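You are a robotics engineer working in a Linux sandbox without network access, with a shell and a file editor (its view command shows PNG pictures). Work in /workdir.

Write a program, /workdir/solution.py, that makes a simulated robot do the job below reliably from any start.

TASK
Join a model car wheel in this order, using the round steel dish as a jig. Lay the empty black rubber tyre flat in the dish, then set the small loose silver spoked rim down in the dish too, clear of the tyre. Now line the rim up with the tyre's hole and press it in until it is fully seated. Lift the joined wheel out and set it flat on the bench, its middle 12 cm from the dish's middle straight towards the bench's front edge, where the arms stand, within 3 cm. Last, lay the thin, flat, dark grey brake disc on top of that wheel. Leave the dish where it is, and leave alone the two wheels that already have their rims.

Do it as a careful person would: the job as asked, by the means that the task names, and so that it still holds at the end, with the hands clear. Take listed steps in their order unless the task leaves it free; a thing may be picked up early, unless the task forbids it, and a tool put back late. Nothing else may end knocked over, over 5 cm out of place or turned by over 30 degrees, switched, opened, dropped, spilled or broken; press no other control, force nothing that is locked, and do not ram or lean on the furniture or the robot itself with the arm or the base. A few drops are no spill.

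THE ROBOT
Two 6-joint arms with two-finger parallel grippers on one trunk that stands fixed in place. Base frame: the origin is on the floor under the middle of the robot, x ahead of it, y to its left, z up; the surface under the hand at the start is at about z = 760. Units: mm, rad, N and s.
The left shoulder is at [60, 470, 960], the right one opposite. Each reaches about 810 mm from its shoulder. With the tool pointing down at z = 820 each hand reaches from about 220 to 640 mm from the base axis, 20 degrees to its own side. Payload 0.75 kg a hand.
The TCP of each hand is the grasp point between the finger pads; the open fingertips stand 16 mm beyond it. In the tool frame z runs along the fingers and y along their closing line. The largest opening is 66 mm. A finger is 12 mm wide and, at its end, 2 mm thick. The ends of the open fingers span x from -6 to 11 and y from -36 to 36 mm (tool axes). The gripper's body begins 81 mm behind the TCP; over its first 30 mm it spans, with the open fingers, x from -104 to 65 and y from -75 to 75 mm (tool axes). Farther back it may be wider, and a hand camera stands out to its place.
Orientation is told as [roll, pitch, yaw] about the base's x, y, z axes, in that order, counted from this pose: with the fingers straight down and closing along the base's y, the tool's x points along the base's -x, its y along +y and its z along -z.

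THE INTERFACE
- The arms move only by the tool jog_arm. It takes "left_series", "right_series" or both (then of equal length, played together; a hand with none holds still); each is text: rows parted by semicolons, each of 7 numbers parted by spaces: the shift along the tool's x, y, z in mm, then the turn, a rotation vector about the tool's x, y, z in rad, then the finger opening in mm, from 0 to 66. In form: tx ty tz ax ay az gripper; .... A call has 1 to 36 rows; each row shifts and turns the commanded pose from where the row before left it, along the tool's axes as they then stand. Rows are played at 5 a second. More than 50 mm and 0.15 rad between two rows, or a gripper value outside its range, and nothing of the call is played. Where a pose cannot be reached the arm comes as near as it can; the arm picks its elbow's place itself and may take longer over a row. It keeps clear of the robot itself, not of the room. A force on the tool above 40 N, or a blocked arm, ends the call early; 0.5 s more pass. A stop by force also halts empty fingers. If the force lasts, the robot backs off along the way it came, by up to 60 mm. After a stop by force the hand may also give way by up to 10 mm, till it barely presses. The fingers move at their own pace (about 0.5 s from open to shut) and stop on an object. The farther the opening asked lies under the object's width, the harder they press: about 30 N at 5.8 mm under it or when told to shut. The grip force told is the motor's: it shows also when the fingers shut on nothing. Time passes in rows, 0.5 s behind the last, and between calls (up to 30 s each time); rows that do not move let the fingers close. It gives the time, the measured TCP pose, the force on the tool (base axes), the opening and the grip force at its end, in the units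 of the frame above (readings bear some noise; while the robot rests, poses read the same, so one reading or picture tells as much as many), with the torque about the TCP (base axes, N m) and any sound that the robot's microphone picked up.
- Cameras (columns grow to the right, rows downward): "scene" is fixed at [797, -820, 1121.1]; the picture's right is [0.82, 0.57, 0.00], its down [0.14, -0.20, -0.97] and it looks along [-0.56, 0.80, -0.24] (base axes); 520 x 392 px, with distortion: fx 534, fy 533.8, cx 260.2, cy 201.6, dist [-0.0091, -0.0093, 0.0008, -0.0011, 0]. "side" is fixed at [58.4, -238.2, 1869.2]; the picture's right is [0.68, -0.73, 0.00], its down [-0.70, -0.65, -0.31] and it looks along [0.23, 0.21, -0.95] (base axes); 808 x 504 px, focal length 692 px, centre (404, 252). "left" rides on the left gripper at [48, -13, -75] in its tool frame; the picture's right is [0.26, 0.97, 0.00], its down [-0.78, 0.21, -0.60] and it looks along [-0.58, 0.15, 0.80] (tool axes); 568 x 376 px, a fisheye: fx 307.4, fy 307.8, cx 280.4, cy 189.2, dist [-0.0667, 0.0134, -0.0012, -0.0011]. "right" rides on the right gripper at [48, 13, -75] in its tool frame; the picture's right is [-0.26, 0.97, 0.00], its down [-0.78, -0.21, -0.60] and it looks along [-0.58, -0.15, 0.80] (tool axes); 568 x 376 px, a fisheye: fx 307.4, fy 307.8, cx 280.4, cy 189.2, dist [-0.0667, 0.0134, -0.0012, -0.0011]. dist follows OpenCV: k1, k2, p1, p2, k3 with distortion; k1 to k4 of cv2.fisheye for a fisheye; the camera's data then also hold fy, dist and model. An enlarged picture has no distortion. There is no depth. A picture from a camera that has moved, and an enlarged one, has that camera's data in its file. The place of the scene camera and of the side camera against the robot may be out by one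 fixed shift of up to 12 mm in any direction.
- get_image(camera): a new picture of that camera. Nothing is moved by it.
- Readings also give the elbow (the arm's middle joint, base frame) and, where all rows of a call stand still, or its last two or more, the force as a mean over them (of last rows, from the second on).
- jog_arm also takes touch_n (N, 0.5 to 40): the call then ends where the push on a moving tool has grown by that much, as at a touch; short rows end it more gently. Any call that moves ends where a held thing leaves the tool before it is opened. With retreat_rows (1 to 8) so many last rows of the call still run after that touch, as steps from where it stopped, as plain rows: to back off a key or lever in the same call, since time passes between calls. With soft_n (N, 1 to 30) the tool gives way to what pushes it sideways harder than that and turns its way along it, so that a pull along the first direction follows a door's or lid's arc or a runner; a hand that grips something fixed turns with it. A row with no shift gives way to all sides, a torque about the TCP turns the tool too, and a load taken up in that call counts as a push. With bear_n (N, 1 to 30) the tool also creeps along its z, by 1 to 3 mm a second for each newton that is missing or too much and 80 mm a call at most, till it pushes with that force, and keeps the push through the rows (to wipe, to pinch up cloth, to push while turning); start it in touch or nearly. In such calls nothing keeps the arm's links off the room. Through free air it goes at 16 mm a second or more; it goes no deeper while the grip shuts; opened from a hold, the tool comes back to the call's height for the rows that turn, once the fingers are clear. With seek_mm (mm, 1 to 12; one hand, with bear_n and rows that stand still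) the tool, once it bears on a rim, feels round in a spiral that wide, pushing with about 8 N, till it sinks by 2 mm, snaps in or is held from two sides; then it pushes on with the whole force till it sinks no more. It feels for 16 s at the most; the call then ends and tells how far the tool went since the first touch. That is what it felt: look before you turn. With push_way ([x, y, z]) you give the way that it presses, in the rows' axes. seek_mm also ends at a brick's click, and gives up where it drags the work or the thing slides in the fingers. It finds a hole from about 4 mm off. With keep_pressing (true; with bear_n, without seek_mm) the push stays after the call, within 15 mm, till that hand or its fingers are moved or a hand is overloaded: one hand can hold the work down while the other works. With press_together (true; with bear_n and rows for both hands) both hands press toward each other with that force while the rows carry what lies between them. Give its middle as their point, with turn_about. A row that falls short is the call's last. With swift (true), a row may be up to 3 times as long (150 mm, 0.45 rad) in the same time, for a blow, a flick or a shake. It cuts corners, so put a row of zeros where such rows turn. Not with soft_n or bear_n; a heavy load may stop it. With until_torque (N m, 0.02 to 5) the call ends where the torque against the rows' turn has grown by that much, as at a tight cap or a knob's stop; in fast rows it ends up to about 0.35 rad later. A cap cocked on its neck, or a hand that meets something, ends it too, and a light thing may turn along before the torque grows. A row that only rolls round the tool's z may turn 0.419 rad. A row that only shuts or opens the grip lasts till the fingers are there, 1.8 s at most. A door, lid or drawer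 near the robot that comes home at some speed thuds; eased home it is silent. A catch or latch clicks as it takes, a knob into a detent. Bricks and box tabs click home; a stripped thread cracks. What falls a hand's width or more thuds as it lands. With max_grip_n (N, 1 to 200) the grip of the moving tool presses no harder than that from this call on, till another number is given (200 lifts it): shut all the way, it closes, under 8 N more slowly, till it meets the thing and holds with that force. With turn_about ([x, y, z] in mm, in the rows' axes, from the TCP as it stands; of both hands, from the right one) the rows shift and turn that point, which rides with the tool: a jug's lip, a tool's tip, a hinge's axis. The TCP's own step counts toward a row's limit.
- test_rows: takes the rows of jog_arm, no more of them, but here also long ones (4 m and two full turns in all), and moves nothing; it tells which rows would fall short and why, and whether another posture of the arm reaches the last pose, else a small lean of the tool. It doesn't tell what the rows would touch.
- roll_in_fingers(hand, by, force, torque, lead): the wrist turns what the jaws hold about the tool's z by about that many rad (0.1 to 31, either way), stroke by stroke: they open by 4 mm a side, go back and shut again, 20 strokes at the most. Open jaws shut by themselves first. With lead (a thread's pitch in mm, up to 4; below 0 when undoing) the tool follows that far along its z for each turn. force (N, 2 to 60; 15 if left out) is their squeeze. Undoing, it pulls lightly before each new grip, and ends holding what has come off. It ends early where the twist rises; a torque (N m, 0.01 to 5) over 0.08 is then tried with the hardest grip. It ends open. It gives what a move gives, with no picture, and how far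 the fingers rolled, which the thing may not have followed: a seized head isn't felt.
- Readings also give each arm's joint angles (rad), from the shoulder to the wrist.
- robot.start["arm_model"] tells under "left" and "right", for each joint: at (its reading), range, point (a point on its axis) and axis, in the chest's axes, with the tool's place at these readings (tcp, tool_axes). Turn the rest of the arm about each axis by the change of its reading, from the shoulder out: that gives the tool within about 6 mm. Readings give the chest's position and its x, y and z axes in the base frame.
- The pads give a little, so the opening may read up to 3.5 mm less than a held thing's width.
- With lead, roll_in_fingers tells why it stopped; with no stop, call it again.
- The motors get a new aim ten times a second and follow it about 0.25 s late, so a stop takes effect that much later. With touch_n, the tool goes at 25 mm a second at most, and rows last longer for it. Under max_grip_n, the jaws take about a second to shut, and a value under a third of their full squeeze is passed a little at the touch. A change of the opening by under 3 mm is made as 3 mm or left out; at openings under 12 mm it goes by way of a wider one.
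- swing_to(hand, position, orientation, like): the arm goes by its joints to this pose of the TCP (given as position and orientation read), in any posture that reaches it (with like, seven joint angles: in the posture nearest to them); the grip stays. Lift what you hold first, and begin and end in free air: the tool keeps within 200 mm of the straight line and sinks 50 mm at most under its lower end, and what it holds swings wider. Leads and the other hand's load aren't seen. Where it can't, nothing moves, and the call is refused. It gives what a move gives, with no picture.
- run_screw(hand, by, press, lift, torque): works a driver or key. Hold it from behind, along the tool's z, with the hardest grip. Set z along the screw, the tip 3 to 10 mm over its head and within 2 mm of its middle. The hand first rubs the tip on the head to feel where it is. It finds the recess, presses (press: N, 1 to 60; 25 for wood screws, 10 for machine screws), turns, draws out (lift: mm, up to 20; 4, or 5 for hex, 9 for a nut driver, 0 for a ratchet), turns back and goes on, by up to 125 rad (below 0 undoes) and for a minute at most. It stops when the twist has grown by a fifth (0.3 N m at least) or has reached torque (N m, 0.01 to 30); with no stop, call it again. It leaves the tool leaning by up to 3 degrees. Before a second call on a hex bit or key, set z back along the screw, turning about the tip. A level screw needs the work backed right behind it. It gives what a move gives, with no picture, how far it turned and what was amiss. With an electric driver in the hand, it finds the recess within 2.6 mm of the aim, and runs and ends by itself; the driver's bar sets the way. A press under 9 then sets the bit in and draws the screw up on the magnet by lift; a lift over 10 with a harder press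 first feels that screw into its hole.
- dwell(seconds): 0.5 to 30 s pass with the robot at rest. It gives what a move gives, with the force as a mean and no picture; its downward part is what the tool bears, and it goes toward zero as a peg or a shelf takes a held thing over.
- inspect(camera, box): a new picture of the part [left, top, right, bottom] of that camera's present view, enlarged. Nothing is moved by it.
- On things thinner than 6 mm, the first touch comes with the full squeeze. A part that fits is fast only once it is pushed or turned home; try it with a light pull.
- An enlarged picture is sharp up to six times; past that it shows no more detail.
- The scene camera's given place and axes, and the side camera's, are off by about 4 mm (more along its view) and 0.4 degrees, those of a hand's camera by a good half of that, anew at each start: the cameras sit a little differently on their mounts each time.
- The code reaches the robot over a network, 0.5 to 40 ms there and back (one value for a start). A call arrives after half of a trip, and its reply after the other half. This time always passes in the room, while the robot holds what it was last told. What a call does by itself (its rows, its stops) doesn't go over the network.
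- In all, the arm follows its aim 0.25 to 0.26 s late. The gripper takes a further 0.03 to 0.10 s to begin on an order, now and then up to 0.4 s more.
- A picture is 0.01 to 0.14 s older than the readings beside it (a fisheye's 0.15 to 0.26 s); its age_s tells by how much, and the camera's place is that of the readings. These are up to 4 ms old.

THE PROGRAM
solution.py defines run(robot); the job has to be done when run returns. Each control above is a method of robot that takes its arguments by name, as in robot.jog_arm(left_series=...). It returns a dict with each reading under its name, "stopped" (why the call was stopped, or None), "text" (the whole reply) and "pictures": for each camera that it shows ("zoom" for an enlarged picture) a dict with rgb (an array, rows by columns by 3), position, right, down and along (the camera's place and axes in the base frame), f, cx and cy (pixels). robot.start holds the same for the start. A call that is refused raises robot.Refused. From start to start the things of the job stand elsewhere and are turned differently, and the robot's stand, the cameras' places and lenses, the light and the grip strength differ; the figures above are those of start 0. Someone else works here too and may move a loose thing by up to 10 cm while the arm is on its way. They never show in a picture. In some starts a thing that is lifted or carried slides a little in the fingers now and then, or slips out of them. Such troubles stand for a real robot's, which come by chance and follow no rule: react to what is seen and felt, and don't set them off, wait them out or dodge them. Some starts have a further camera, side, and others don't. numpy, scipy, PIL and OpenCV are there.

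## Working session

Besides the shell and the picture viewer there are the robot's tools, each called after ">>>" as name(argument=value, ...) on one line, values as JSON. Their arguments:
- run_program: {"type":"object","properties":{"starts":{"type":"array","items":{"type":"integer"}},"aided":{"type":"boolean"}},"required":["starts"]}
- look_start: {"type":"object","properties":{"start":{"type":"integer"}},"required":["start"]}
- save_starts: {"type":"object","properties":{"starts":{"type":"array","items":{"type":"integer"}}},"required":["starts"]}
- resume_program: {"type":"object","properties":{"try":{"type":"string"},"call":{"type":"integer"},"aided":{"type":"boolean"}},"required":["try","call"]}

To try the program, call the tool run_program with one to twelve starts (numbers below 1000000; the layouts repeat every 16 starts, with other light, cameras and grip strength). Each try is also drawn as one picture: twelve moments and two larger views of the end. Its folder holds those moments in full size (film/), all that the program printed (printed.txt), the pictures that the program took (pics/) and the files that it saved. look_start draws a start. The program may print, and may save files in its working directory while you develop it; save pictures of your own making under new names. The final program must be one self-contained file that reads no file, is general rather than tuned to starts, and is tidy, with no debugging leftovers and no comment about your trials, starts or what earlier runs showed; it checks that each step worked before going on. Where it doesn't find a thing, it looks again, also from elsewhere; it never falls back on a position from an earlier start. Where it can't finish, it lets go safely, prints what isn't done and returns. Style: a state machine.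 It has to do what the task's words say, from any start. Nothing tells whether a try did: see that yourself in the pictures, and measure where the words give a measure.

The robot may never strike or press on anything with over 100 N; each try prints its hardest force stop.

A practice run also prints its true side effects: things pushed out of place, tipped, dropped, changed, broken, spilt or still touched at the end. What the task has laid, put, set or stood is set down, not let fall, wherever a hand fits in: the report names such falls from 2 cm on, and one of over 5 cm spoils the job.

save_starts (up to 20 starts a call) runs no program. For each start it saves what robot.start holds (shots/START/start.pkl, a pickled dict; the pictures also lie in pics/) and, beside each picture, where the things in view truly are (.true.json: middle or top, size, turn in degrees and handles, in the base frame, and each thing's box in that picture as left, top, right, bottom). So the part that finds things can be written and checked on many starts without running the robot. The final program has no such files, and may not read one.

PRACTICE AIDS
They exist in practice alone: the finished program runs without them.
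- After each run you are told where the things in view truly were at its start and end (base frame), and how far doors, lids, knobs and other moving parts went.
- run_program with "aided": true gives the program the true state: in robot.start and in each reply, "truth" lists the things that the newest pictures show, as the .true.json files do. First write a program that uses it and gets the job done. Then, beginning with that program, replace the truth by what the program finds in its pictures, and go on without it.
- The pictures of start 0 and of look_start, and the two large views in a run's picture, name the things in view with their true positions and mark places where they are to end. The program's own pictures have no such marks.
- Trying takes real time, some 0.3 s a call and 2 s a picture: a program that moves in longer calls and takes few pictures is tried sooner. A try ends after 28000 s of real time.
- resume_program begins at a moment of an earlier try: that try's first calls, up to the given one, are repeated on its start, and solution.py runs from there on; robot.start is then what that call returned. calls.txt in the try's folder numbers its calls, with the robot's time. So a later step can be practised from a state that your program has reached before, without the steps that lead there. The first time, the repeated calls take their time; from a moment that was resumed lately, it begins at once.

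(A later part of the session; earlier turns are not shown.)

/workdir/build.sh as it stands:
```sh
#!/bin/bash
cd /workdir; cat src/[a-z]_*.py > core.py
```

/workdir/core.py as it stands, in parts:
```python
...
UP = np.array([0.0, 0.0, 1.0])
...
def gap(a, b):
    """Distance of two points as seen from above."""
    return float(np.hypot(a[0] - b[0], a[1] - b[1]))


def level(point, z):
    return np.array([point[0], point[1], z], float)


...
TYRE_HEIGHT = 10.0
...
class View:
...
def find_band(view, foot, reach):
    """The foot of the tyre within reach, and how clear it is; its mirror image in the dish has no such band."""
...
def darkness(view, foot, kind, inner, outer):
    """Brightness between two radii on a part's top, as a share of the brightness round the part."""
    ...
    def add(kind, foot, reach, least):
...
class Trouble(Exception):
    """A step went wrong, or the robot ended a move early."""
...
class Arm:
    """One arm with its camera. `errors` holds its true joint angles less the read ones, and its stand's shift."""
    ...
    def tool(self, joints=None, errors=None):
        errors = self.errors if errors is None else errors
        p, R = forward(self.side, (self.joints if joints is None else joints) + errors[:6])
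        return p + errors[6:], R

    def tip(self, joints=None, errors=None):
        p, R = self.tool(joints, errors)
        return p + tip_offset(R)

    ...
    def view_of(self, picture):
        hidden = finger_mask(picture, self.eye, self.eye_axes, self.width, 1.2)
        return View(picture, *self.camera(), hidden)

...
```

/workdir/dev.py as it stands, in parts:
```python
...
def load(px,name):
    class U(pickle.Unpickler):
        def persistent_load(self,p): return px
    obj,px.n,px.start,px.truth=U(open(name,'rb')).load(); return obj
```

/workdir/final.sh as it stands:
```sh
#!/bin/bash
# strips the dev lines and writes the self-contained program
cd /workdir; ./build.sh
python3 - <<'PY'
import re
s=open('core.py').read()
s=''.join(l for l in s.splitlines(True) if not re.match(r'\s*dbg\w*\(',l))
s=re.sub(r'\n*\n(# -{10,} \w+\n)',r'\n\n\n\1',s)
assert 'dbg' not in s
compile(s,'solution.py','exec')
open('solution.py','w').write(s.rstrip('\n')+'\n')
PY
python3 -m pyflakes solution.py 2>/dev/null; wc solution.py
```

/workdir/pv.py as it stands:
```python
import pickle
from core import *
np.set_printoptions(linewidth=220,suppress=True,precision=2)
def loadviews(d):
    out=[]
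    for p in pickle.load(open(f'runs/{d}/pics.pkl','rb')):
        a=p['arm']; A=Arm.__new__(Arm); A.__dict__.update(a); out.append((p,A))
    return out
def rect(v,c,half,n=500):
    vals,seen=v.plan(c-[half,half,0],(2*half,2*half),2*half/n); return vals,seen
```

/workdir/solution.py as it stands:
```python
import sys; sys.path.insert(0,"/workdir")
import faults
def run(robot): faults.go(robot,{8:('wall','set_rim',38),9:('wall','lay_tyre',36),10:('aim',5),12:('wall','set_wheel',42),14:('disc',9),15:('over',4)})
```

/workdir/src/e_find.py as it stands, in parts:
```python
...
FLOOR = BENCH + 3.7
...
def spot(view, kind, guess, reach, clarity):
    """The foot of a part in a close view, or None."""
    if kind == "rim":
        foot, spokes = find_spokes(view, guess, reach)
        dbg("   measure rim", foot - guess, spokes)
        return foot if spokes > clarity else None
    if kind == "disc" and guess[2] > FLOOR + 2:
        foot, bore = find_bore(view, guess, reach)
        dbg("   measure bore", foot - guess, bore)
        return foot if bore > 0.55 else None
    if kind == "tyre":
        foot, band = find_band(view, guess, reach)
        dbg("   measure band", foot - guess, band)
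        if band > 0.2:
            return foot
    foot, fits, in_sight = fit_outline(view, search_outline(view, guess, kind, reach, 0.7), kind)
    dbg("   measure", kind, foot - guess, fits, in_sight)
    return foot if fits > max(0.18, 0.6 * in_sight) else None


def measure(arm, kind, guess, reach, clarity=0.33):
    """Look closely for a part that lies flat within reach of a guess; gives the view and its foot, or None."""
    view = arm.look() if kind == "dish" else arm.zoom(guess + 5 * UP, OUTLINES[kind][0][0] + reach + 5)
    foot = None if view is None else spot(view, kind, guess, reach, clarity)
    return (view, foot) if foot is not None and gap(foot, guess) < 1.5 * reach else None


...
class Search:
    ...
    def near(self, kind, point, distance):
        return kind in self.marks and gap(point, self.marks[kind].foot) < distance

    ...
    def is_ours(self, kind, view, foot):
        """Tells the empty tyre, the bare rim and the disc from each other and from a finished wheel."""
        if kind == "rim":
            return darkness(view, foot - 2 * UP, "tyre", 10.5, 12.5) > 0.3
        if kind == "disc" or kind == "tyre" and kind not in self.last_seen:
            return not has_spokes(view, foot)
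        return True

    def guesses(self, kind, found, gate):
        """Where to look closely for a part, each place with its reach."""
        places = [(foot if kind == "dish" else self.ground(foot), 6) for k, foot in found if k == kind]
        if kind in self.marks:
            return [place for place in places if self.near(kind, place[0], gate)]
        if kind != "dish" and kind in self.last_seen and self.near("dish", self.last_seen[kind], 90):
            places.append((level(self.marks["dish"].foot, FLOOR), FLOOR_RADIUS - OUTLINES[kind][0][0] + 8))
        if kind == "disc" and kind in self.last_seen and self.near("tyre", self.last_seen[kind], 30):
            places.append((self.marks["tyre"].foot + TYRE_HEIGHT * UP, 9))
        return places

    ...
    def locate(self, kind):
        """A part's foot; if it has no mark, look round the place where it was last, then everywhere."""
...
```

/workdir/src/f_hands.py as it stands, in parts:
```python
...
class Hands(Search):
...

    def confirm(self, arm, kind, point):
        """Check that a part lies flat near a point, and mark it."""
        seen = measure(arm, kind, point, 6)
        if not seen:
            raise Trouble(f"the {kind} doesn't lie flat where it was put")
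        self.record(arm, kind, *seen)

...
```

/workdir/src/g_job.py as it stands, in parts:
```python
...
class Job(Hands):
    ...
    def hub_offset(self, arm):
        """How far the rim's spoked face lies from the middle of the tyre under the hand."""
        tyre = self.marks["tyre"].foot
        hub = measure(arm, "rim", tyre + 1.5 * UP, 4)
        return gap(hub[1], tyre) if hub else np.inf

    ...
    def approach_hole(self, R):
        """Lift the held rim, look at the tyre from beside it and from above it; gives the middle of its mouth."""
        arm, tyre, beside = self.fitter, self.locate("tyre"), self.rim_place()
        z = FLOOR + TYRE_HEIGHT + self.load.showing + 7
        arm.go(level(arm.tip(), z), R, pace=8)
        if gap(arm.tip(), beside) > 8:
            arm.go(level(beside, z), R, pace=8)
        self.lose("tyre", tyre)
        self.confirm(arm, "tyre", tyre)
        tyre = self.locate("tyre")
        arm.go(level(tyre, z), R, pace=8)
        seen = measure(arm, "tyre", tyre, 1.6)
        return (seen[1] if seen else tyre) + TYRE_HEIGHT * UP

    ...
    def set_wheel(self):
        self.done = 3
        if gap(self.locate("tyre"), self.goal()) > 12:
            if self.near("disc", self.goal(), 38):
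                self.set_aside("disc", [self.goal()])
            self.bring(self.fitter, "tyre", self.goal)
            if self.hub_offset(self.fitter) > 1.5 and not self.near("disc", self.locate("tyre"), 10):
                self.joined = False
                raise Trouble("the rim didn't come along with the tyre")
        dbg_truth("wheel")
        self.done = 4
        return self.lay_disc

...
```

```bash
cd /workdir && python3 - <<'EOF'
import re
def sub(f,a,b):
    s=open(f).read(); assert s.count(a)==1,(f,a,s.count(a)); open(f,'w').write(s.replace(a,b))
E,F,G='src/e_find.py','src/f_hands.py','src/g_job.py'
sub(E,'return foot if bore > 0.55 else None','return foot if bore > 0.7 else None')
sub(E,'''        """Tells the empty tyre, the bare rim and the disc from each other and from a finished wheel."""
        if kind == "rim":
            return darkness(view, foot - 2 * UP, "tyre", 10.5, 12.5) > 0.3
''','''        """Tells the empty tyre, the bare rim and the disc from each other, from a finished wheel and from a gap."""
        if kind == "rim":
            return darkness(view, foot - 2 * UP, "tyre", 10.5, 12.5) > 0.3
        if kind == "disc" and foot[2] <= FLOOR and darkness(view, foot, kind, 8.5, 10) < 0.55:
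            return False
''')
sub(E,'''        if kind == "disc" and kind in self.last_seen and self.near("tyre", self.last_seen[kind], 30):
            places.append((self.marks["tyre"].foot + TYRE_HEIGHT * UP, 9))
''','''        if kind == "disc" and kind in self.last_seen and "tyre" in self.marks:
            places.append((self.marks["tyre"].foot + TYRE_HEIGHT * UP, 12))
''')
sub(F,'''    def confirm(self, arm, kind, point):
        """Check that a part lies flat near a point, and mark it."""
        seen = measure(arm, kind, point, 6)
        if not seen:
            raise Trouble(f"the {kind} doesn't lie flat where it was put")
''','''    def confirm(self, arm, kind, point, reach=6):
        """Check that a part lies flat within reach of a point, and mark it."""
        seen = measure(arm, kind, point, reach)
        if not seen:
            raise Trouble(f"the {kind} isn't seen lying flat where it should")
''')
sub(G,'''        self.confirm(arm, "tyre", tyre)
        tyre = self.locate("tyre")
''','''        self.confirm(arm, "tyre", tyre, reach=9)
        tyre = self.locate("tyre")
''')
sub(G,'''            if self.hub_offset(self.fitter) > 1.5 and not self.near("disc", self.locate("tyre"), 10):
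''','''            if "snap" not in self.fitter.heard and self.hub_offset(self.fitter) > 1.5:
''')
EOF
cat > t_conf.py <<'EOF'
from pv import *
import glob,re,core
core.dbg=lambda *a:None
# the wider reach beside the held rim: same answer as the narrow one?
w=[]
for d in sorted(glob.glob('runs/0[12][0-9]_start*')):
    if d[5:8]<'019': continue
    P=pickle.load(open(d+'/pics.pkl','rb'))
    for p in P:
        if 'insert_rim' not in p['tag'] or p['pic'].get('model')=='fisheye' or not 12<p['arm']['width']<16: continue
        A=Arm.__new__(Arm); A.__dict__.update(p['arm']); v=A.view_of(p['pic'])
        ty=level(p['truth']['tyre']['centre'],FLOOR)
        g=A.tip()+26.5*A.tool()[1][:,0]*[1,1,0]/np.hypot(*A.tool()[1][:2,0]); g[2]=FLOOR
        if gap(A.tip(),ty)<15: continue
        f6,b6=find_band(v,g,6); f9,b9=find_band(v,g,9)
        w.append((gap(f6,f9),b6,b9,d[5:],p['n']))
w.sort(reverse=True); print(len(w)); [print(np.array(r[:3]),*r[3:]) for r in w[:6]]
EOF
./build.sh; python3 t_conf.py
```

```text
24
[17.01  0.03  0.7 ] 022_start10 134
[10.59  0.    0.02] 022_start10 137
[4.8  0.02 0.02] 020_start17 175
[1.86 0.08 0.57] 020_start17 119
[0.14 0.64 0.64] 020_start17 163
[0.11 0.65 0.65] 020_start17 148
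```

```bash
cd /workdir && ./final.sh && grep -n "dbg\|truth\|open(" solution.py; awk 'length>120' solution.py | head; python3 - <<'EOF'
import re,ast
s=open('/workdir/solution.py').read()
t=ast.parse(s)
names=set()
for n in ast.walk(t):
    if isinstance(n,(ast.FunctionDef,ast.ClassDef)): names.add(n.name)
    if isinstance(n,ast.Assign):
        for x in ast.walk(n):
            if isinstance(x,ast.Name) and isinstance(x.ctx,ast.Store): names.add(x.id)
            if isinstance(x,ast.Attribute) and isinstance(x.ctx,ast.Store): names.add(x.attr)
for n in sorted(names):
    if len(re.findall(r'\b%s\b'%n,s))<2: print('once:',n)
EOF
```

```text
 1366  7389 60098 solution.py
```

```bash
cd /workdir && wc solution.py && head -16 solution.py && tail -8 solution.py && grep -c "reach=9" solution.py && ls runs | tail -3
```

```text
 1366  7389 60098 solution.py
"""Joins a model wheel in a steel dish, sets it on the bench and lays the brake disc on it.

The hand cameras find the parts. Their sightings and the fingertips' touches also tell how far the
soft arms truly lie from their readings. The class Job at the end holds the state machine.
Lengths are in mm, angles in rad and forces in N; a part's foot is the middle of its underside.
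"""

from collections import namedtuple
from contextlib import suppress

import cv2
import numpy as np
from scipy.ndimage import map_coordinates
from scipy.optimize import least_squares, minimize
from scipy.spatial.transform import Rotation

                self.recover()
        for arm in self.arms:
            self.attempt(self.park, arm)
        print("Not done: " + "; ".join(TASKS[self.done:]) + "." if self.state else "Done.")


def run(robot):
    Job(robot).run()
1
022_start15
022_start8
022_start9
```

>>> run_program(starts=[100,101,102,103,104,105,106,107,108,109,110,111])

```text
start 100: the program ran to its end; ended at 238 s after 189 calls; force stops 0; side effects: none; picture: runs/023_start100/film.png
truly, at the start (base frame, mm): front model tyre middle [352.0, 19.0, 765.0], turned -127.0 degrees; steel parts dish middle [473.0, -11.0, 768.0], turned -90.0 degrees; front silver model wheel middle [390.0, 100.0, 764.0], turned -90.0 degrees; bench front strip top [315.0, 50.0, 760.0], turned -90.0 degrees; grey brake disc middle [347.0, -200.0, 762.0], turned 117.0 degrees; steel tweezers middle [456.0, -250.0, 764.0], turned -90.0 degrees; tweezers leaf middle [451.0, -250.0, 763.0], turned to -0.0 degrees (shut 0.0, open 4.0); red cabin tub middle [506.0, 102.0, 771.0], turned -70.0 degrees; kit box lid middle [595.0, -432.0, 780.0], turned 0.0 degrees; black chassis pan middle [667.0, -105.0, 770.0], turned -90.0 degrees; instruction sheet middle [704.0, -237.0, 760.0], its own corners [[576.0, -146.0, 760.0], [575.0, -328.0, 760.0], [832.0, -329.0, 760.0], [833.0, -147.0, 760.0]], 100% lying open; model engine middle [718.0, -107.0, 774.0], turned -90.0 degrees; small clear bag middle [630.0, 38.0, 763.0]; red headlamp cover pair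 middle [658.0, 25.0, 761.0], turned -99.0 degrees; red car seat middle [625.0, 251.0, 771.0], turned -150.0 degrees; silver exhaust silencer middle [753.0, -116.0, 766.0], turned -90.0 degrees
truly, at the end (base frame, mm): front model tyre middle [350.0, -11.0, 765.0], turned -129.0 degrees; steel parts dish middle [469.0, -13.0, 768.0], turned -91.0 degrees; front silver model wheel middle [350.0, -11.0, 765.0], turned -94.0 degrees; bench front strip top [315.0, 50.0, 760.0], turned -90.0 degrees; grey brake disc middle [350.0, -11.0, 771.0], turned 133.0 degrees; tweezers leaf middle [451.0, -250.0, 763.0], turned to -0.0 degrees (shut 0.0, open 4.0); steel tweezers middle [456.0, -250.0, 764.0], turned -90.0 degrees; grey sanding stick middle [465.0, 450.0, 762.0], turned -86.0 degrees; kit box lid middle [595.0, -432.0, 780.0], turned 0.0 degrees; red cabin tub middle [506.0, 102.0, 771.0], turned -70.0 degrees; red car seat middle [625.0, 251.0, 771.0], turned -150.0 degrees; left-hand red intake duct middle [647.0, 215.0, 765.0], turned -52.0 degrees; clear window piece middle [438.0, -689.0, 767.0], turned -170.0 degrees; steel paint stirrer middle [532.0, 628.0, 761.0], turned 0.0 degrees; blue decal card middle [675.0, 425.0, 760.0], turned -90.0 degrees; open kit box middle [385.0, -715.0, 784.0], turned 180.0 degrees
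truly, parts that move: tweezers leaf turns from 0 (shut) to 4 (open) degrees: -0 at the start, -0 to -0 on the way, -0 at the end
Done.

start 101: the program ran to its end; ended at 255 s after 194 calls; force stops 0; side effects: none; picture: runs/023_start101/film.png
truly, at the start (base frame, mm): front model tyre middle [352.0, 95.0, 765.0], turned 88.0 degrees; steel parts dish middle [475.0, 29.0, 768.0], turned -90.0 degrees; front silver model wheel middle [390.0, 200.0, 764.0], turned -90.0 degrees; bench front strip top [315.0, 150.0, 760.0], turned -90.0 degrees; grey brake disc middle [411.0, -92.0, 762.0], turned -162.0 degrees; steel tweezers middle [456.0, -150.0, 764.0], turned -90.0 degrees; tweezers leaf middle [451.0, -150.0, 763.0], turned to -0.0 degrees (shut 0.0, open 4.0); red cabin tub middle [506.0, 202.0, 771.0], turned -70.0 degrees; red car seat middle [625.0, 351.0, 771.0], turned -150.0 degrees; small clear bag middle [630.0, 138.0, 763.0]; left-hand red intake duct middle [647.0, 315.0, 765.0], turned -52.0 degrees; red headlamp cover pair middle [658.0, 125.0, 761.0], turned -99.0 degrees; grey sanding stick middle [465.0, 550.0, 762.0], turned -86.0 degrees; black chassis pan middle [667.0, -5.0, 770.0], turned -90.0 degrees; kit box lid middle [595.0, -332.0, 780.0], turned 0.0 degrees; toothpick middle [687.0, 130.0, 766.0], turned -171.0 degrees
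truly, at the end (base frame, mm): front model tyre middle [357.0, 29.0, 765.0], turned 80.0 degrees; steel parts dish middle [474.0, 28.0, 768.0], turned -90.0 degrees; front silver model wheel middle [357.0, 29.0, 765.0], turned -105.0 degrees; bench front strip top [315.0, 150.0, 760.0], turned -90.0 degrees; grey brake disc middle [358.0, 28.0, 771.0], turned -164.0 degrees; red cabin tub middle [506.0, 202.0, 771.0], turned -70.0 degrees; tweezers leaf middle [451.0, -150.0, 763.0], turned to -0.0 degrees (shut 0.0, open 4.0); grey sanding stick middle [465.0, 550.0, 762.0], turned -86.0 degrees; steel tweezers middle [456.0, -150.0, 764.0], turned -90.0 degrees; kit box lid middle [595.0, -332.0, 780.0], turned 0.0 degrees; clear window piece middle [438.0, -589.0, 767.0], turned -170.0 degrees; open kit box middle [385.0, -615.0, 784.0], turned 180.0 degrees; red car seat middle [625.0, 351.0, 771.0], turned -150.0 degrees; red body shell middle [345.0, -661.0, 782.0], turned -92.0 degrees; left-hand red intake duct middle [647.0, 315.0, 765.0], turned -52.0 degrees; rear model tyre middle [451.0, -660.0, 767.0], turned -90.0 degrees
truly, parts that move: tweezers leaf turns from 0 (shut) to 4 (open) degrees: -0 at the start, -0 to -0 on the way, -0 at the end
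Done.

start 102: the program ran to its end; ended at 238 s after 189 calls; force stops 0; side effects: none; picture: runs/023_start102/film.png
truly, at the start (base frame, mm): front model tyre middle [363.0, 20.0, 765.0], turned -63.0 degrees; steel parts dish middle [483.0, -64.0, 768.0], turned -90.0 degrees; front silver model wheel middle [390.0, 100.0, 764.0], turned -90.0 degrees; bench front strip top [315.0, 50.0, 760.0], turned -90.0 degrees; grey brake disc middle [304.0, -171.0, 762.0], turned -132.0 degrees; steel tweezers middle [456.0, -250.0, 764.0], turned -90.0 degrees; tweezers leaf middle [452.0, -250.0, 763.0], turned to -0.0 degrees (shut 0.0, open 4.0); red cabin tub middle [506.0, 103.0, 771.0], turned -70.0 degrees; red car seat middle [625.0, 251.0, 771.0], turned -150.0 degrees; small clear bag middle [630.0, 38.0, 763.0]; left-hand red intake duct middle [647.0, 215.0, 765.0], turned -52.0 degrees; black chassis pan middle [667.0, -105.0, 770.0], turned -90.0 degrees; red headlamp cover pair middle [658.0, 26.0, 761.0], turned -99.0 degrees; grey sanding stick middle [465.0, 450.0, 762.0], turned -86.0 degrees
truly, at the end (base frame, mm): front model tyre middle [367.0, -65.0, 765.0], turned -69.0 degrees; steel parts dish middle [484.0, -68.0, 768.0], turned -90.0 degrees; front silver model wheel middle [367.0, -65.0, 765.0], turned -105.0 degrees; bench front strip top [315.0, 50.0, 760.0], turned -90.0 degrees; grey brake disc middle [367.0, -64.0, 771.0], turned -129.0 degrees; tweezers leaf middle [452.0, -250.0, 763.0], turned to -0.0 degrees (shut 0.0, open 4.0); steel tweezers middle [456.0, -250.0, 764.0], turned -90.0 degrees; grey sanding stick middle [465.0, 450.0, 762.0], turned -86.0 degrees; kit box lid middle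 [595.0, -432.0, 780.0], turned 0.0 degrees; red cabin tub middle [506.0, 103.0, 771.0], turned -70.0 degrees; red car seat middle [625.0, 251.0, 771.0], turned -150.0 degrees; steel paint stirrer middle [531.0, 628.0, 761.0], turned 0.0 degrees; left-hand red intake duct middle [647.0, 215.0, 765.0], turned -52.0 degrees; clear window piece middle [438.0, -689.0, 767.0], turned -170.0 degrees; blue decal card middle [675.0, 425.0, 760.0], turned -90.0 degrees; race number decal middle [681.0, 411.0, 761.0], turned -90.0 degrees
truly, parts that move: tweezers leaf turns from 0 (shut) to 4 (open) degrees: -0 at the start, -0 to -0 on the way, -0 at the end
Done.

start 103: the program ran to its end; ended at 289 s after 226 calls; force stops 0; side effects: none; picture: runs/023_start103/film.png
truly, at the start (base frame, mm): front model tyre middle [348.0, 143.0, 765.0], turned -136.0 degrees; steel parts dish middle [476.0, -78.0, 768.0], turned -90.0 degrees; front silver model wheel middle [390.0, 100.0, 764.0], turned -90.0 degrees; bench front strip top [315.0, 50.0, 760.0], turned -90.0 degrees; grey brake disc middle [386.0, -187.0, 762.0], turned -76.0 degrees; tweezers leaf middle [452.0, -250.0, 763.0], turned to -0.0 degrees (shut 0.0, open 4.0); steel tweezers middle [456.0, -250.0, 764.0], turned -90.0 degrees; red cabin tub middle [506.0, 103.0, 771.0], turned -70.0 degrees; kit box lid middle [595.0, -432.0, 780.0], turned 0.0 degrees; black chassis pan middle [667.0, -105.0, 770.0], turned -90.0 degrees; instruction sheet middle [704.0, -237.0, 760.0], its own corners [[576.0, -146.0, 760.0], [575.0, -328.0, 760.0], [832.0, -328.0, 760.0], [833.0, -147.0, 760.0]], 100% lying open; small clear bag middle [630.0, 38.0, 763.0]; model engine middle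 [718.0, -107.0, 774.0], turned -90.0 degrees; red car seat middle [625.0, 251.0, 771.0], turned -150.0 degrees; red headlamp cover pair middle [658.0, 26.0, 761.0], turned -99.0 degrees; left-hand red intake duct middle [647.0, 215.0, 765.0], turned -52.0 degrees
truly, at the end (base frame, mm): front model tyre middle [351.0, -76.0, 765.0], turned -145.0 degrees; steel parts dish middle [469.0, -76.0, 768.0], turned -93.0 degrees; front silver model wheel middle [351.0, -76.0, 765.0], turned -103.0 degrees; bench front strip top [315.0, 50.0, 760.0], turned -90.0 degrees; grey brake disc middle [351.0, -75.0, 771.0], turned -63.0 degrees; tweezers leaf middle [452.0, -250.0, 763.0], turned to -0.0 degrees (shut 0.0, open 4.0); steel tweezers middle [456.0, -250.0, 764.0], turned -90.0 degrees; grey sanding stick middle [465.0, 450.0, 762.0], turned -86.0 degrees; kit box lid middle [595.0, -432.0, 780.0], turned 0.0 degrees; red cabin tub middle [506.0, 103.0, 771.0], turned -70.0 degrees; red car seat middle [625.0, 251.0, 771.0], turned -150.0 degrees; clear window piece middle [438.0, -689.0, 767.0], turned -170.0 degrees; left-hand red intake duct middle [647.0, 215.0, 765.0], turned -52.0 degrees; steel paint stirrer middle [531.0, 628.0, 761.0], turned 0.0 degrees; open kit box middle [385.0, -715.0, 784.0], turned -180.0 degrees; yellow cement brush middle [551.0, 656.0, 763.0], turned 3.0 degrees
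truly, parts that move: tweezers leaf turns from 0 (shut) to 4 (open) degrees: -0 at the start, -0 to -0 on the way, -0 at the end
Done.

start 104: the program ran to its end; ended at 274 s after 208 calls; force stops 0; side effects: none; picture: runs/023_start104/film.png
truly, at the start (base frame, mm): front model tyre middle [342.0, 35.0, 765.0], turned -12.0 degrees; steel parts dish middle [465.0, 24.0, 768.0], turned -90.0 degrees; front silver model wheel middle [390.0, 150.0, 764.0], turned -90.0 degrees; bench front strip top [315.0, 100.0, 760.0], turned -90.0 degrees; grey brake disc middle [367.0, -185.0, 762.0], turned 113.0 degrees; tweezers leaf middle [451.0, -200.0, 763.0], turned to -0.0 degrees (shut 0.0, open 4.0); steel tweezers middle [456.0, -200.0, 764.0], turned -90.0 degrees; red cabin tub middle [506.0, 152.0, 771.0], turned -70.0 degrees; kit box lid middle [595.0, -382.0, 780.0], turned 0.0 degrees; small clear bag middle [630.0, 88.0, 763.0]; black chassis pan middle [667.0, -55.0, 770.0], turned -90.0 degrees; red headlamp cover pair middle [658.0, 75.0, 761.0], turned -99.0 degrees; red car seat middle [625.0, 301.0, 771.0], turned -150.0 degrees
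truly, at the end (base frame, mm): front model tyre middle [342.0, 25.0, 765.0], turned -12.0 degrees; steel parts dish middle [461.0, 27.0, 768.0], turned -89.0 degrees; front silver model wheel middle [342.0, 25.0, 765.0], turned -111.0 degrees; bench front strip top [315.0, 100.0, 760.0], turned -90.0 degrees; grey brake disc middle [343.0, 26.0, 771.0], turned 147.0 degrees; tweezers leaf middle [451.0, -200.0, 763.0], turned to -0.0 degrees (shut 0.0, open 4.0); steel tweezers middle [456.0, -200.0, 764.0], turned -90.0 degrees; grey sanding stick middle [465.0, 500.0, 762.0], turned -86.0 degrees; kit box lid middle [595.0, -382.0, 780.0], turned 0.0 degrees; red cabin tub middle [506.0, 152.0, 771.0], turned -70.0 degrees; red car seat middle [625.0, 301.0, 771.0], turned -150.0 degrees; clear window piece middle [438.0, -639.0, 767.0], turned -170.0 degrees; open kit box middle [385.0, -665.0, 784.0], turned 180.0 degrees; left-hand red intake duct middle [647.0, 265.0, 765.0], turned -52.0 degrees; red body shell middle [345.0, -711.0, 782.0], turned -92.0 degrees; right-hand red intake duct middle [691.0, 301.0, 766.0], turned -64.0 degrees
truly, parts that move: tweezers leaf turns from 0 (shut) to 4 (open) degrees: -0 at the start, -0 to -0 on the way, -0 at the end
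Setback: the disc isn't where it was
Done.

start 105: the program ran to its end; ended at 258 s after 194 calls; force stops 0; side effects: none; picture: runs/023_start105/film.png
truly, at the start (base frame, mm): front model tyre middle [378.0, 44.0, 765.0], turned 159.0 degrees; steel parts dish middle [484.0, 23.0, 768.0], turned -90.0 degrees; front silver model wheel middle [390.0, 200.0, 764.0], turned -90.0 degrees; bench front strip top [315.0, 150.0, 760.0], turned -90.0 degrees; grey brake disc middle [296.0, -30.0, 762.0], turned -162.0 degrees; steel tweezers middle [456.0, -150.0, 764.0], turned -90.0 degrees; tweezers leaf middle [451.0, -150.0, 763.0], turned to -0.0 degrees (shut 0.0, open 4.0); red cabin tub middle [506.0, 202.0, 771.0], turned -70.0 degrees; small clear bag middle [630.0, 138.0, 763.0]; red car seat middle [625.0, 351.0, 771.0], turned -150.0 degrees; left-hand red intake duct middle [647.0, 315.0, 765.0], turned -52.0 degrees; red headlamp cover pair middle [658.0, 125.0, 761.0], turned -99.0 degrees; black chassis pan middle [667.0, -5.0, 770.0], turned -90.0 degrees; grey sanding stick middle [465.0, 550.0, 762.0], turned -86.0 degrees; toothpick middle [687.0, 130.0, 766.0], turned -171.0 degrees; toothpick middle [698.0, 186.0, 761.0], turned -100.0 degrees
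truly, at the end (base frame, mm): front model tyre middle [367.0, 24.0, 765.0], turned 155.0 degrees; steel parts dish middle [485.0, 26.0, 768.0], turned -90.0 degrees; front silver model wheel middle [367.0, 24.0, 765.0], turned -95.0 degrees; bench front strip top [315.0, 150.0, 760.0], turned -90.0 degrees; grey brake disc middle [366.0, 23.0, 771.0], turned -154.0 degrees; tweezers leaf middle [451.0, -150.0, 763.0], turned to -0.0 degrees (shut 0.0, open 4.0); red cabin tub middle [506.0, 202.0, 771.0], turned -70.0 degrees; grey sanding stick middle [465.0, 550.0, 762.0], turned -86.0 degrees; steel tweezers middle [456.0, -150.0, 764.0], turned -90.0 degrees; kit box lid middle [595.0, -332.0, 780.0], turned 0.0 degrees; clear window piece middle [438.0, -589.0, 767.0], turned -170.0 degrees; open kit box middle [385.0, -615.0, 784.0], turned 180.0 degrees; red car seat middle [625.0, 351.0, 771.0], turned -150.0 degrees; red body shell middle [345.0, -661.0, 782.0], turned -92.0 degrees; rear model tyre middle [413.0, -637.0, 767.0], turned -90.0 degrees; left-hand red intake duct middle [647.0, 315.0, 765.0], turned -52.0 degrees
truly, parts that move: tweezers leaf turns from 0 (shut) to 4 (open) degrees: -0 at the start, -0 to -0 on the way, -0 at the end
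Done.

start 106: the program ran to its end; ended at 285 s after 214 calls; force stops 0; side effects: none; picture: runs/023_start106/film.png
truly, at the start (base frame, mm): front model tyre middle [306.0, 134.0, 765.0], turned -36.0 degrees; steel parts dish middle [466.0, 49.0, 768.0], turned -90.0 degrees; front silver model wheel middle [390.0, 200.0, 764.0], turned -90.0 degrees; bench front strip top [315.0, 150.0, 760.0], turned -90.0 degrees; grey brake disc middle [399.0, -153.0, 762.0], turned 67.0 degrees; red cabin tub middle [506.0, 202.0, 771.0], turned -70.0 degrees; steel tweezers middle [456.0, -150.0, 764.0], turned -90.0 degrees; tweezers leaf middle [451.0, -150.0, 763.0], turned to -0.0 degrees (shut 0.0, open 4.0); small clear bag middle [630.0, 138.0, 763.0]; red car seat middle [625.0, 351.0, 771.0], turned -150.0 degrees; red headlamp cover pair middle [658.0, 125.0, 761.0], turned -99.0 degrees; left-hand red intake duct middle [647.0, 315.0, 765.0], turned -52.0 degrees; toothpick middle [687.0, 130.0, 766.0], turned -171.0 degrees; toothpick middle [698.0, 186.0, 761.0], turned -100.0 degrees; red dashboard middle [693.0, 116.0, 769.0], turned -169.0 degrees; toothpick middle [693.0, 112.0, 761.0], turned -106.0 degrees
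truly, at the end (base frame, mm): front model tyre middle [347.0, 49.0, 765.0], turned -34.0 degrees; steel parts dish middle [467.0, 49.0, 768.0], turned -89.0 degrees; front silver model wheel middle [347.0, 49.0, 765.0], turned -104.0 degrees; bench front strip top [315.0, 150.0, 760.0], turned -90.0 degrees; grey brake disc middle [349.0, 50.0, 771.0], turned 80.0 degrees; tweezers leaf middle [451.0, -150.0, 763.0], turned to -0.0 degrees (shut 0.0, open 4.0); red cabin tub middle [506.0, 202.0, 771.0], turned -70.0 degrees; grey sanding stick middle [465.0, 550.0, 762.0], turned -86.0 degrees; steel tweezers middle [456.0, -150.0, 764.0], turned -90.0 degrees; kit box lid middle [595.0, -332.0, 780.0], turned 0.0 degrees; clear window piece middle [438.0, -589.0, 767.0], turned -170.0 degrees; open kit box middle [385.0, -615.0, 784.0], turned 180.0 degrees; red body shell middle [345.0, -661.0, 782.0], turned -92.0 degrees; rear silver model wheel middle [413.0, -637.0, 767.0], turned -90.0 degrees; rear model tyre middle [413.0, -637.0, 767.0], turned -90.0 degrees; red car seat middle [625.0, 351.0, 771.0], turned -150.0 degrees
truly, parts that move: tweezers leaf turns from 0 (shut) to 4 (open) degrees: -0 at the start, -0 to -0 on the way, -0 at the end
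Setback: the disc isn't where it was
Done.

start 107: the program ran to its end; ended at 288 s after 214 calls; force stops 0; side effects: none; picture: runs/023_start107/film.png
truly, at the start (base frame, mm): front model tyre middle [418.0, -16.0, 765.0], turned 4.0 degrees; steel parts dish middle [538.0, -13.0, 768.0], turned -90.0 degrees; front silver model wheel middle [440.0, 150.0, 764.0], turned -90.0 degrees; bench front strip top [365.0, 100.0, 760.0], turned -90.0 degrees; grey brake disc middle [342.0, -112.0, 762.0], turned -14.0 degrees; red cabin tub middle [556.0, 153.0, 771.0], turned -70.0 degrees; tweezers leaf middle [502.0, -200.0, 763.0], turned to -0.0 degrees (shut 0.0, open 4.0); steel tweezers middle [506.0, -200.0, 764.0], turned -90.0 degrees; small clear bag middle [680.0, 88.0, 763.0]; red car seat middle [675.0, 301.0, 771.0], turned -150.0 degrees; left-hand red intake duct middle [697.0, 265.0, 765.0], turned -52.0 degrees; red headlamp cover pair middle [708.0, 76.0, 761.0], turned -99.0 degrees; kit box lid middle [645.0, -382.0, 780.0], turned 0.0 degrees; grey sanding stick middle [515.0, 500.0, 762.0], turned -86.0 degrees; red dashboard middle [743.0, 66.0, 769.0], turned -169.0 degrees; right-hand red intake duct middle [741.0, 301.0, 766.0], turned -64.0 degrees
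truly, at the end (base frame, mm): front model tyre middle [422.0, -15.0, 765.0], turned 2.0 degrees; steel parts dish middle [541.0, -16.0, 768.0], turned -92.0 degrees; front silver model wheel middle [422.0, -15.0, 765.0], turned -111.0 degrees; bench front strip top [365.0, 100.0, 760.0], turned -90.0 degrees; grey brake disc middle [422.0, -16.0, 771.0], turned -15.0 degrees; tweezers leaf middle [502.0, -200.0, 763.0], turned to -0.0 degrees (shut 0.0, open 4.0); steel tweezers middle [506.0, -200.0, 764.0], turned -90.0 degrees; grey sanding stick middle [515.0, 500.0, 762.0], turned -86.0 degrees; kit box lid middle [645.0, -382.0, 780.0], turned 0.0 degrees; red cabin tub middle [556.0, 153.0, 771.0], turned -70.0 degrees; clear window piece middle [488.0, -639.0, 767.0], turned -170.0 degrees; open kit box middle [435.0, -665.0, 784.0], turned -180.0 degrees; red body shell middle [395.0, -710.0, 782.0], turned -92.0 degrees; red car seat middle [675.0, 301.0, 771.0], turned -150.0 degrees; rear silver model wheel middle [463.0, -687.0, 767.0], turned -90.0 degrees; rear model tyre middle [463.0, -687.0, 767.0], turned -90.0 degrees
truly, parts that move: tweezers leaf turns from 0 (shut) to 4 (open) degrees: -0 at the start, -0 to -0 on the way, -0 at the end
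Done.

start 108: the program ran to its end; ended at 240 s after 186 calls; force stops 0; side effects: none; picture: runs/023_start108/film.png
truly, at the start (base frame, mm): front model tyre middle [351.0, 3.0, 765.0], turned 110.0 degrees; steel parts dish middle [489.0, -39.0, 768.0], turned -90.0 degrees; front silver model wheel middle [390.0, 100.0, 764.0], turned -90.0 degrees; bench front strip top [315.0, 50.0, 760.0], turned -90.0 degrees; grey brake disc middle [334.0, -204.0, 762.0], turned 90.0 degrees; red cabin tub middle [506.0, 102.0, 771.0], turned -70.0 degrees; tweezers leaf middle [451.0, -250.0, 763.0], turned to -0.0 degrees (shut 0.0, open 4.0); steel tweezers middle [456.0, -250.0, 764.0], turned -90.0 degrees; red car seat middle [625.0, 251.0, 771.0], turned -150.0 degrees; left-hand red intake duct middle [647.0, 215.0, 765.0], turned -52.0 degrees; small clear bag middle [630.0, 38.0, 763.0]; red headlamp cover pair middle [658.0, 25.0, 761.0], turned -99.0 degrees; kit box lid middle [595.0, -432.0, 780.0], turned 0.0 degrees; grey sanding stick middle [465.0, 450.0, 762.0], turned -86.0 degrees; toothpick middle [698.0, 86.0, 761.0], turned -100.0 degrees; right-hand red intake duct middle [691.0, 251.0, 766.0], turned -64.0 degrees
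truly, at the end (base frame, mm): front model tyre middle [369.0, -39.0, 765.0], turned 106.0 degrees; steel parts dish middle [489.0, -40.0, 768.0], turned -91.0 degrees; front silver model wheel middle [369.0, -39.0, 765.0], turned -95.0 degrees; bench front strip top [315.0, 50.0, 760.0], turned -90.0 degrees; grey brake disc middle [369.0, -39.0, 771.0], turned 100.0 degrees; tweezers leaf middle [451.0, -250.0, 763.0], turned to -0.0 degrees (shut 0.0, open 4.0); steel tweezers middle [456.0, -250.0, 764.0], turned -90.0 degrees; grey sanding stick middle [465.0, 450.0, 762.0], turned -86.0 degrees; kit box lid middle [595.0, -432.0, 780.0], turned 0.0 degrees; red cabin tub middle [506.0, 102.0, 771.0], turned -70.0 degrees; red car seat middle [625.0, 251.0, 771.0], turned -150.0 degrees; clear window piece middle [438.0, -689.0, 767.0], turned -170.0 degrees; left-hand red intake duct middle [647.0, 215.0, 765.0], turned -52.0 degrees; open kit box middle [385.0, -715.0, 784.0], turned 180.0 degrees; steel paint stirrer middle [532.0, 628.0, 761.0], turned 0.0 degrees; blue decal card middle [675.0, 425.0, 760.0], turned -90.0 degrees
truly, parts that move: tweezers leaf turns from 0 (shut) to 4 (open) degrees: -0 at the start, -0 to -0 on the way, -0 at the end
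Done.

start 109: the program ran to its end; ended at 310 s after 229 calls; force stops 0; side effects: none; picture: runs/023_start109/film.png
truly, at the start (base frame, mm): front model tyre middle [359.0, -5.0, 765.0], turned -35.0 degrees; steel parts dish middle [481.0, -21.0, 768.0], turned -90.0 degrees; front silver model wheel middle [390.0, 150.0, 764.0], turned -90.0 degrees; bench front strip top [315.0, 100.0, 760.0], turned -90.0 degrees; grey brake disc middle [380.0, 35.0, 762.0], turned 164.0 degrees; red cabin tub middle [506.0, 152.0, 771.0], turned -70.0 degrees; steel tweezers middle [456.0, -200.0, 764.0], turned -90.0 degrees; tweezers leaf middle [451.0, -200.0, 763.0], turned to -0.0 degrees (shut 0.0, open 4.0); small clear bag middle [630.0, 88.0, 763.0]; red headlamp cover pair middle [658.0, 75.0, 761.0], turned -99.0 degrees; red car seat middle [625.0, 301.0, 771.0], turned -150.0 degrees; black chassis pan middle [667.0, -55.0, 770.0], turned -90.0 degrees; left-hand red intake duct middle [647.0, 265.0, 765.0], turned -52.0 degrees; toothpick middle [698.0, 136.0, 761.0], turned -100.0 degrees; red dashboard middle [693.0, 66.0, 769.0], turned -169.0 degrees; kit box lid middle [595.0, -382.0, 780.0], turned 0.0 degrees
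truly, at the end (base frame, mm): front model tyre middle [358.0, -20.0, 765.0], turned -36.0 degrees; steel parts dish middle [478.0, -21.0, 768.0], turned -90.0 degrees; front silver model wheel middle [358.0, -20.0, 765.0], turned -108.0 degrees; bench front strip top [315.0, 100.0, 760.0], turned -90.0 degrees; grey brake disc middle [358.0, -21.0, 771.0], turned 159.0 degrees; tweezers leaf middle [451.0, -200.0, 763.0], turned to -0.0 degrees (shut 0.0, open 4.0); grey sanding stick middle [465.0, 500.0, 762.0], turned -86.0 degrees; steel tweezers middle [456.0, -200.0, 764.0], turned -90.0 degrees; kit box lid middle [595.0, -382.0, 780.0], turned 0.0 degrees; red cabin tub middle [506.0, 152.0, 771.0], turned -70.0 degrees; red car seat middle [625.0, 301.0, 771.0], turned -150.0 degrees; clear window piece middle [438.0, -639.0, 767.0], turned -170.0 degrees; open kit box middle [385.0, -665.0, 784.0], turned 180.0 degrees; left-hand red intake duct middle [647.0, 265.0, 765.0], turned -52.0 degrees; red body shell middle [345.0, -711.0, 782.0], turned -92.0 degrees; rear silver model wheel middle [413.0, -687.0, 767.0], turned -90.0 degrees
truly, parts that move: tweezers leaf turns from 0 (shut) to 4 (open) degrees: -0 at the start, -0 to -0 on the way, -0 at the end
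Setback: the tyre isn't where it was
Done.

start 110: the program ran to its end; ended at 242 s after 186 calls; force stops 0; side effects: none; picture: runs/023_start110/film.png
truly, at the start (base frame, mm): front model tyre middle [379.0, -73.0, 765.0], turned 150.0 degrees; steel parts dish middle [470.0, -60.0, 768.0], turned -90.0 degrees; front silver model wheel middle [390.0, 100.0, 764.0], turned -90.0 degrees; bench front strip top [315.0, 50.0, 760.0], turned -90.0 degrees; grey brake disc middle [429.0, -231.0, 762.0], turned 13.0 degrees; tweezers leaf middle [451.0, -250.0, 763.0], turned to -0.0 degrees (shut 0.0, open 4.0); steel tweezers middle [456.0, -250.0, 764.0], turned -90.0 degrees; red cabin tub middle [506.0, 102.0, 771.0], turned -70.0 degrees; kit box lid middle [595.0, -432.0, 780.0], turned 0.0 degrees; small clear bag middle [630.0, 38.0, 763.0]; black chassis pan middle [667.0, -105.0, 770.0], turned -90.0 degrees; red car seat middle [625.0, 251.0, 771.0], turned -150.0 degrees; red headlamp cover pair middle [658.0, 25.0, 761.0], turned -99.0 degrees; left-hand red intake duct middle [647.0, 215.0, 765.0], turned -52.0 degrees; instruction sheet middle [704.0, -237.0, 760.0], its own corners [[576.0, -146.0, 760.0], [575.0, -328.0, 760.0], [832.0, -329.0, 760.0], [833.0, -147.0, 760.0]], 100% lying open
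truly, at the end (base frame, mm): front model tyre middle [351.0, -62.0, 765.0], turned 154.0 degrees; steel parts dish middle [469.0, -62.0, 768.0], turned -90.0 degrees; front silver model wheel middle [351.0, -62.0, 765.0], turned -98.0 degrees; bench front strip top [315.0, 50.0, 760.0], turned -90.0 degrees; grey brake disc middle [352.0, -62.0, 771.0], turned 29.0 degrees; tweezers leaf middle [451.0, -250.0, 763.0], turned to -0.0 degrees (shut 0.0, open 4.0); steel tweezers middle [456.0, -250.0, 764.0], turned -90.0 degrees; grey sanding stick middle [465.0, 450.0, 762.0], turned -86.0 degrees; kit box lid middle [595.0, -432.0, 780.0], turned 0.0 degrees; red cabin tub middle [506.0, 102.0, 771.0], turned -70.0 degrees; red car seat middle [625.0, 251.0, 771.0], turned -150.0 degrees; steel paint stirrer middle [532.0, 628.0, 761.0], turned 0.0 degrees; clear window piece middle [438.0, -689.0, 767.0], turned -170.0 degrees; left-hand red intake duct middle [647.0, 215.0, 765.0], turned -52.0 degrees; blue decal card middle [675.0, 425.0, 760.0], turned -90.0 degrees; race number decal middle [681.0, 411.0, 761.0], turned -90.0 degrees
truly, parts that move: tweezers leaf turns from 0 (shut) to 4 (open) degrees: -0 at the start, -0 to -0 on the way, -0 at the end
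Setback: the disc isn't where it was
Done.

start 111: the program ran to its end; ended at 278 s after 205 calls; force stops 0; side effects: none; picture: runs/023_start111/film.png
truly, at the start (base frame, mm): front model tyre middle [394.0, 119.0, 765.0], turned -143.0 degrees; steel parts dish middle [487.0, 33.0, 768.0], turned -90.0 degrees; front silver model wheel middle [390.0, 200.0, 764.0], turned -90.0 degrees; bench front strip top [315.0, 150.0, 760.0], turned -90.0 degrees; grey brake disc middle [368.0, -89.0, 762.0], turned -88.0 degrees; steel tweezers middle [456.0, -150.0, 764.0], turned -90.0 degrees; tweezers leaf middle [451.0, -150.0, 763.0], turned to -0.0 degrees (shut 0.0, open 4.0); red cabin tub middle [506.0, 202.0, 771.0], turned -70.0 degrees; red car seat middle [625.0, 351.0, 771.0], turned -150.0 degrees; small clear bag middle [630.0, 138.0, 763.0]; black chassis pan middle [667.0, -5.0, 770.0], turned -90.0 degrees; left-hand red intake duct middle [647.0, 315.0, 765.0], turned -52.0 degrees; red headlamp cover pair middle [658.0, 125.0, 761.0], turned -99.0 degrees; kit box lid middle [595.0, -332.0, 780.0], turned 0.0 degrees; grey sanding stick middle [465.0, 550.0, 762.0], turned -86.0 degrees; toothpick middle [687.0, 130.0, 766.0], turned -171.0 degrees
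truly, at the end (base frame, mm): front model tyre middle [373.0, 28.0, 765.0], turned -147.0 degrees; steel parts dish middle [490.0, 31.0, 768.0], turned -89.0 degrees; front silver model wheel middle [373.0, 28.0, 765.0], turned -102.0 degrees; bench front strip top [315.0, 150.0, 760.0], turned -90.0 degrees; grey brake disc middle [374.0, 28.0, 771.0], turned -77.0 degrees; tweezers leaf middle [451.0, -150.0, 763.0], turned to -0.0 degrees (shut 0.0, open 4.0); red cabin tub middle [506.0, 202.0, 771.0], turned -70.0 degrees; grey sanding stick middle [465.0, 550.0, 762.0], turned -86.0 degrees; steel tweezers middle [456.0, -150.0, 764.0], turned -90.0 degrees; kit box lid middle [595.0, -332.0, 780.0], turned 0.0 degrees; clear window piece middle [438.0, -589.0, 767.0], turned -170.0 degrees; open kit box middle [385.0, -615.0, 784.0], turned 180.0 degrees; red body shell middle [345.0, -661.0, 782.0], turned -92.0 degrees; red car seat middle [625.0, 351.0, 771.0], turned -150.0 degrees; left-hand red intake duct middle [647.0, 315.0, 765.0], turned -52.0 degrees; rear model tyre middle [451.0, -660.0, 767.0], turned -90.0 degrees
truly, parts that move: tweezers leaf turns from 0 (shut) to 4 (open) degrees: -0 at the start, -0 to -0 on the way, -0 at the end
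Setback: the disc isn't where it was
Done.
```

View /workdir/runs/023_start104/film.png

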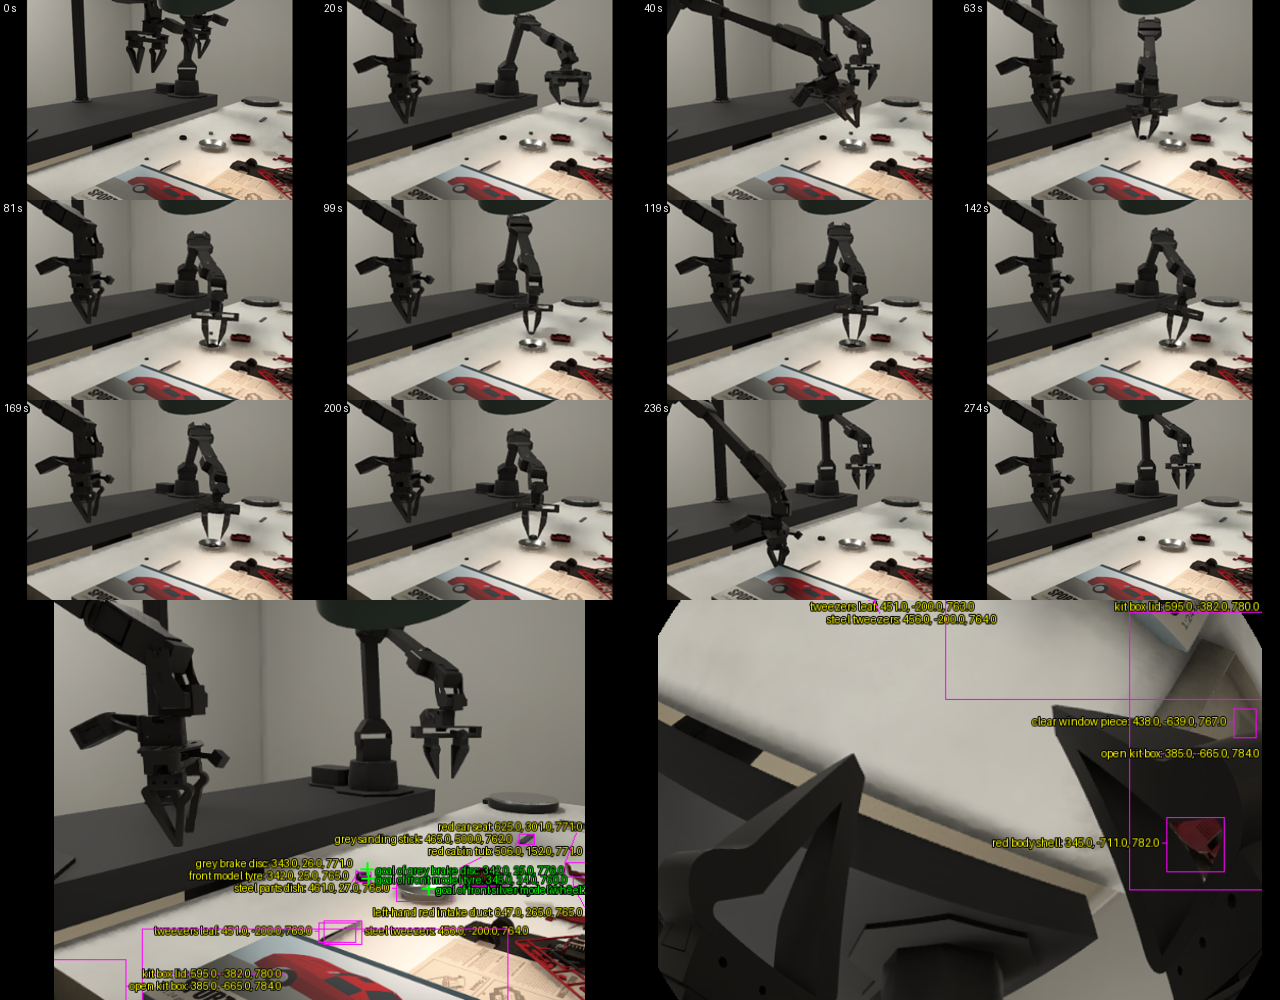

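```bash
cd /workdir && cmp solution.py runs/023_start104/solution.py && echo same; ls runs/023_start104 runs/023_start104/film; ls runs/023_start104/pics | tail -30; cut -c1-170 runs/023_start104/calls.txt | sed -n '150,185p'; for s in $(seq 100 111); do echo -n "$s snap:"; grep -ci snap runs/023_start$s/calls.txt; done
```

```text
same
runs/023_start104:
calls.txt
film
film.png
pics
printed.txt
solution.py

runs/023_start104/film:
00_0s.png
01_20s.png
02_40s.png
03_63s.png
04_81s.png
05_99s.png
06_119s.png
07_142s.png
08_169s.png
09_200s.png
10_236s.png
11_274s.png
187_zoom.json
187_zoom.png
197_zoom.json
197_zoom.png
201_zoom.json
201_zoom.png
203_right.json
203_right.png
205_right.json
205_right.png
206_zoom.json
206_zoom.png
208_zoom.json
208_zoom.png
210_zoom.json
210_zoom.png
220_zoom.json
220_zoom.png
225_zoom.json
225_zoom.png
226_zoom.json
226_zoom.png
233_zoom.json
233_zoom.png
235_zoom.json
235_zoom.png
236_zoom.json
236_zoom.png
239_right.json
239_right.png
150 190.0 s jog_arm
151 191.9 s jog_arm
152 193.1 s jog_arm
153 194.6 s jog_arm
154 194.6 s inspect
155 196.6 s jog_arm
156 198.5 s jog_arm
157 198.5 s get_image
158 200.1 s jog_arm
159 203.0 s jog_arm
160 203.0 s inspect
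161 205.0 s jog_arm
162 205.9 s jog_arm
163 208.0 s jog_arm
164 209.1 s jog_arm
165 210.3 s jog_arm
166 211.4 s jog_arm
167 213.3 s jog_arm
168 215.7 s jog_arm
169 215.7 s inspect
170 219.4 s jog_arm
171 222.8 s jog_arm
172 222.8 s inspect
173 225.6 s jog_arm
174 225.7 s get_image
175 228.1 s jog_arm
176 228.1 s get_image
177 228.2 s inspect
178 232.1 s jog_arm
179 232.1 s inspect
180 234.2 s jog_arm
181 234.2 s inspect
182 236.4 s jog_arm
183 237.3 s jog_arm
184 238.2 s jog_arm
185 239.1 s jog_arm
100 snap:0
101 snap:0
102 snap:0
103 snap:0
104 snap:0
105 snap:0
106 snap:0
107 snap:0
108 snap:0
109 snap:0
110 snap:0
111 snap:0
```

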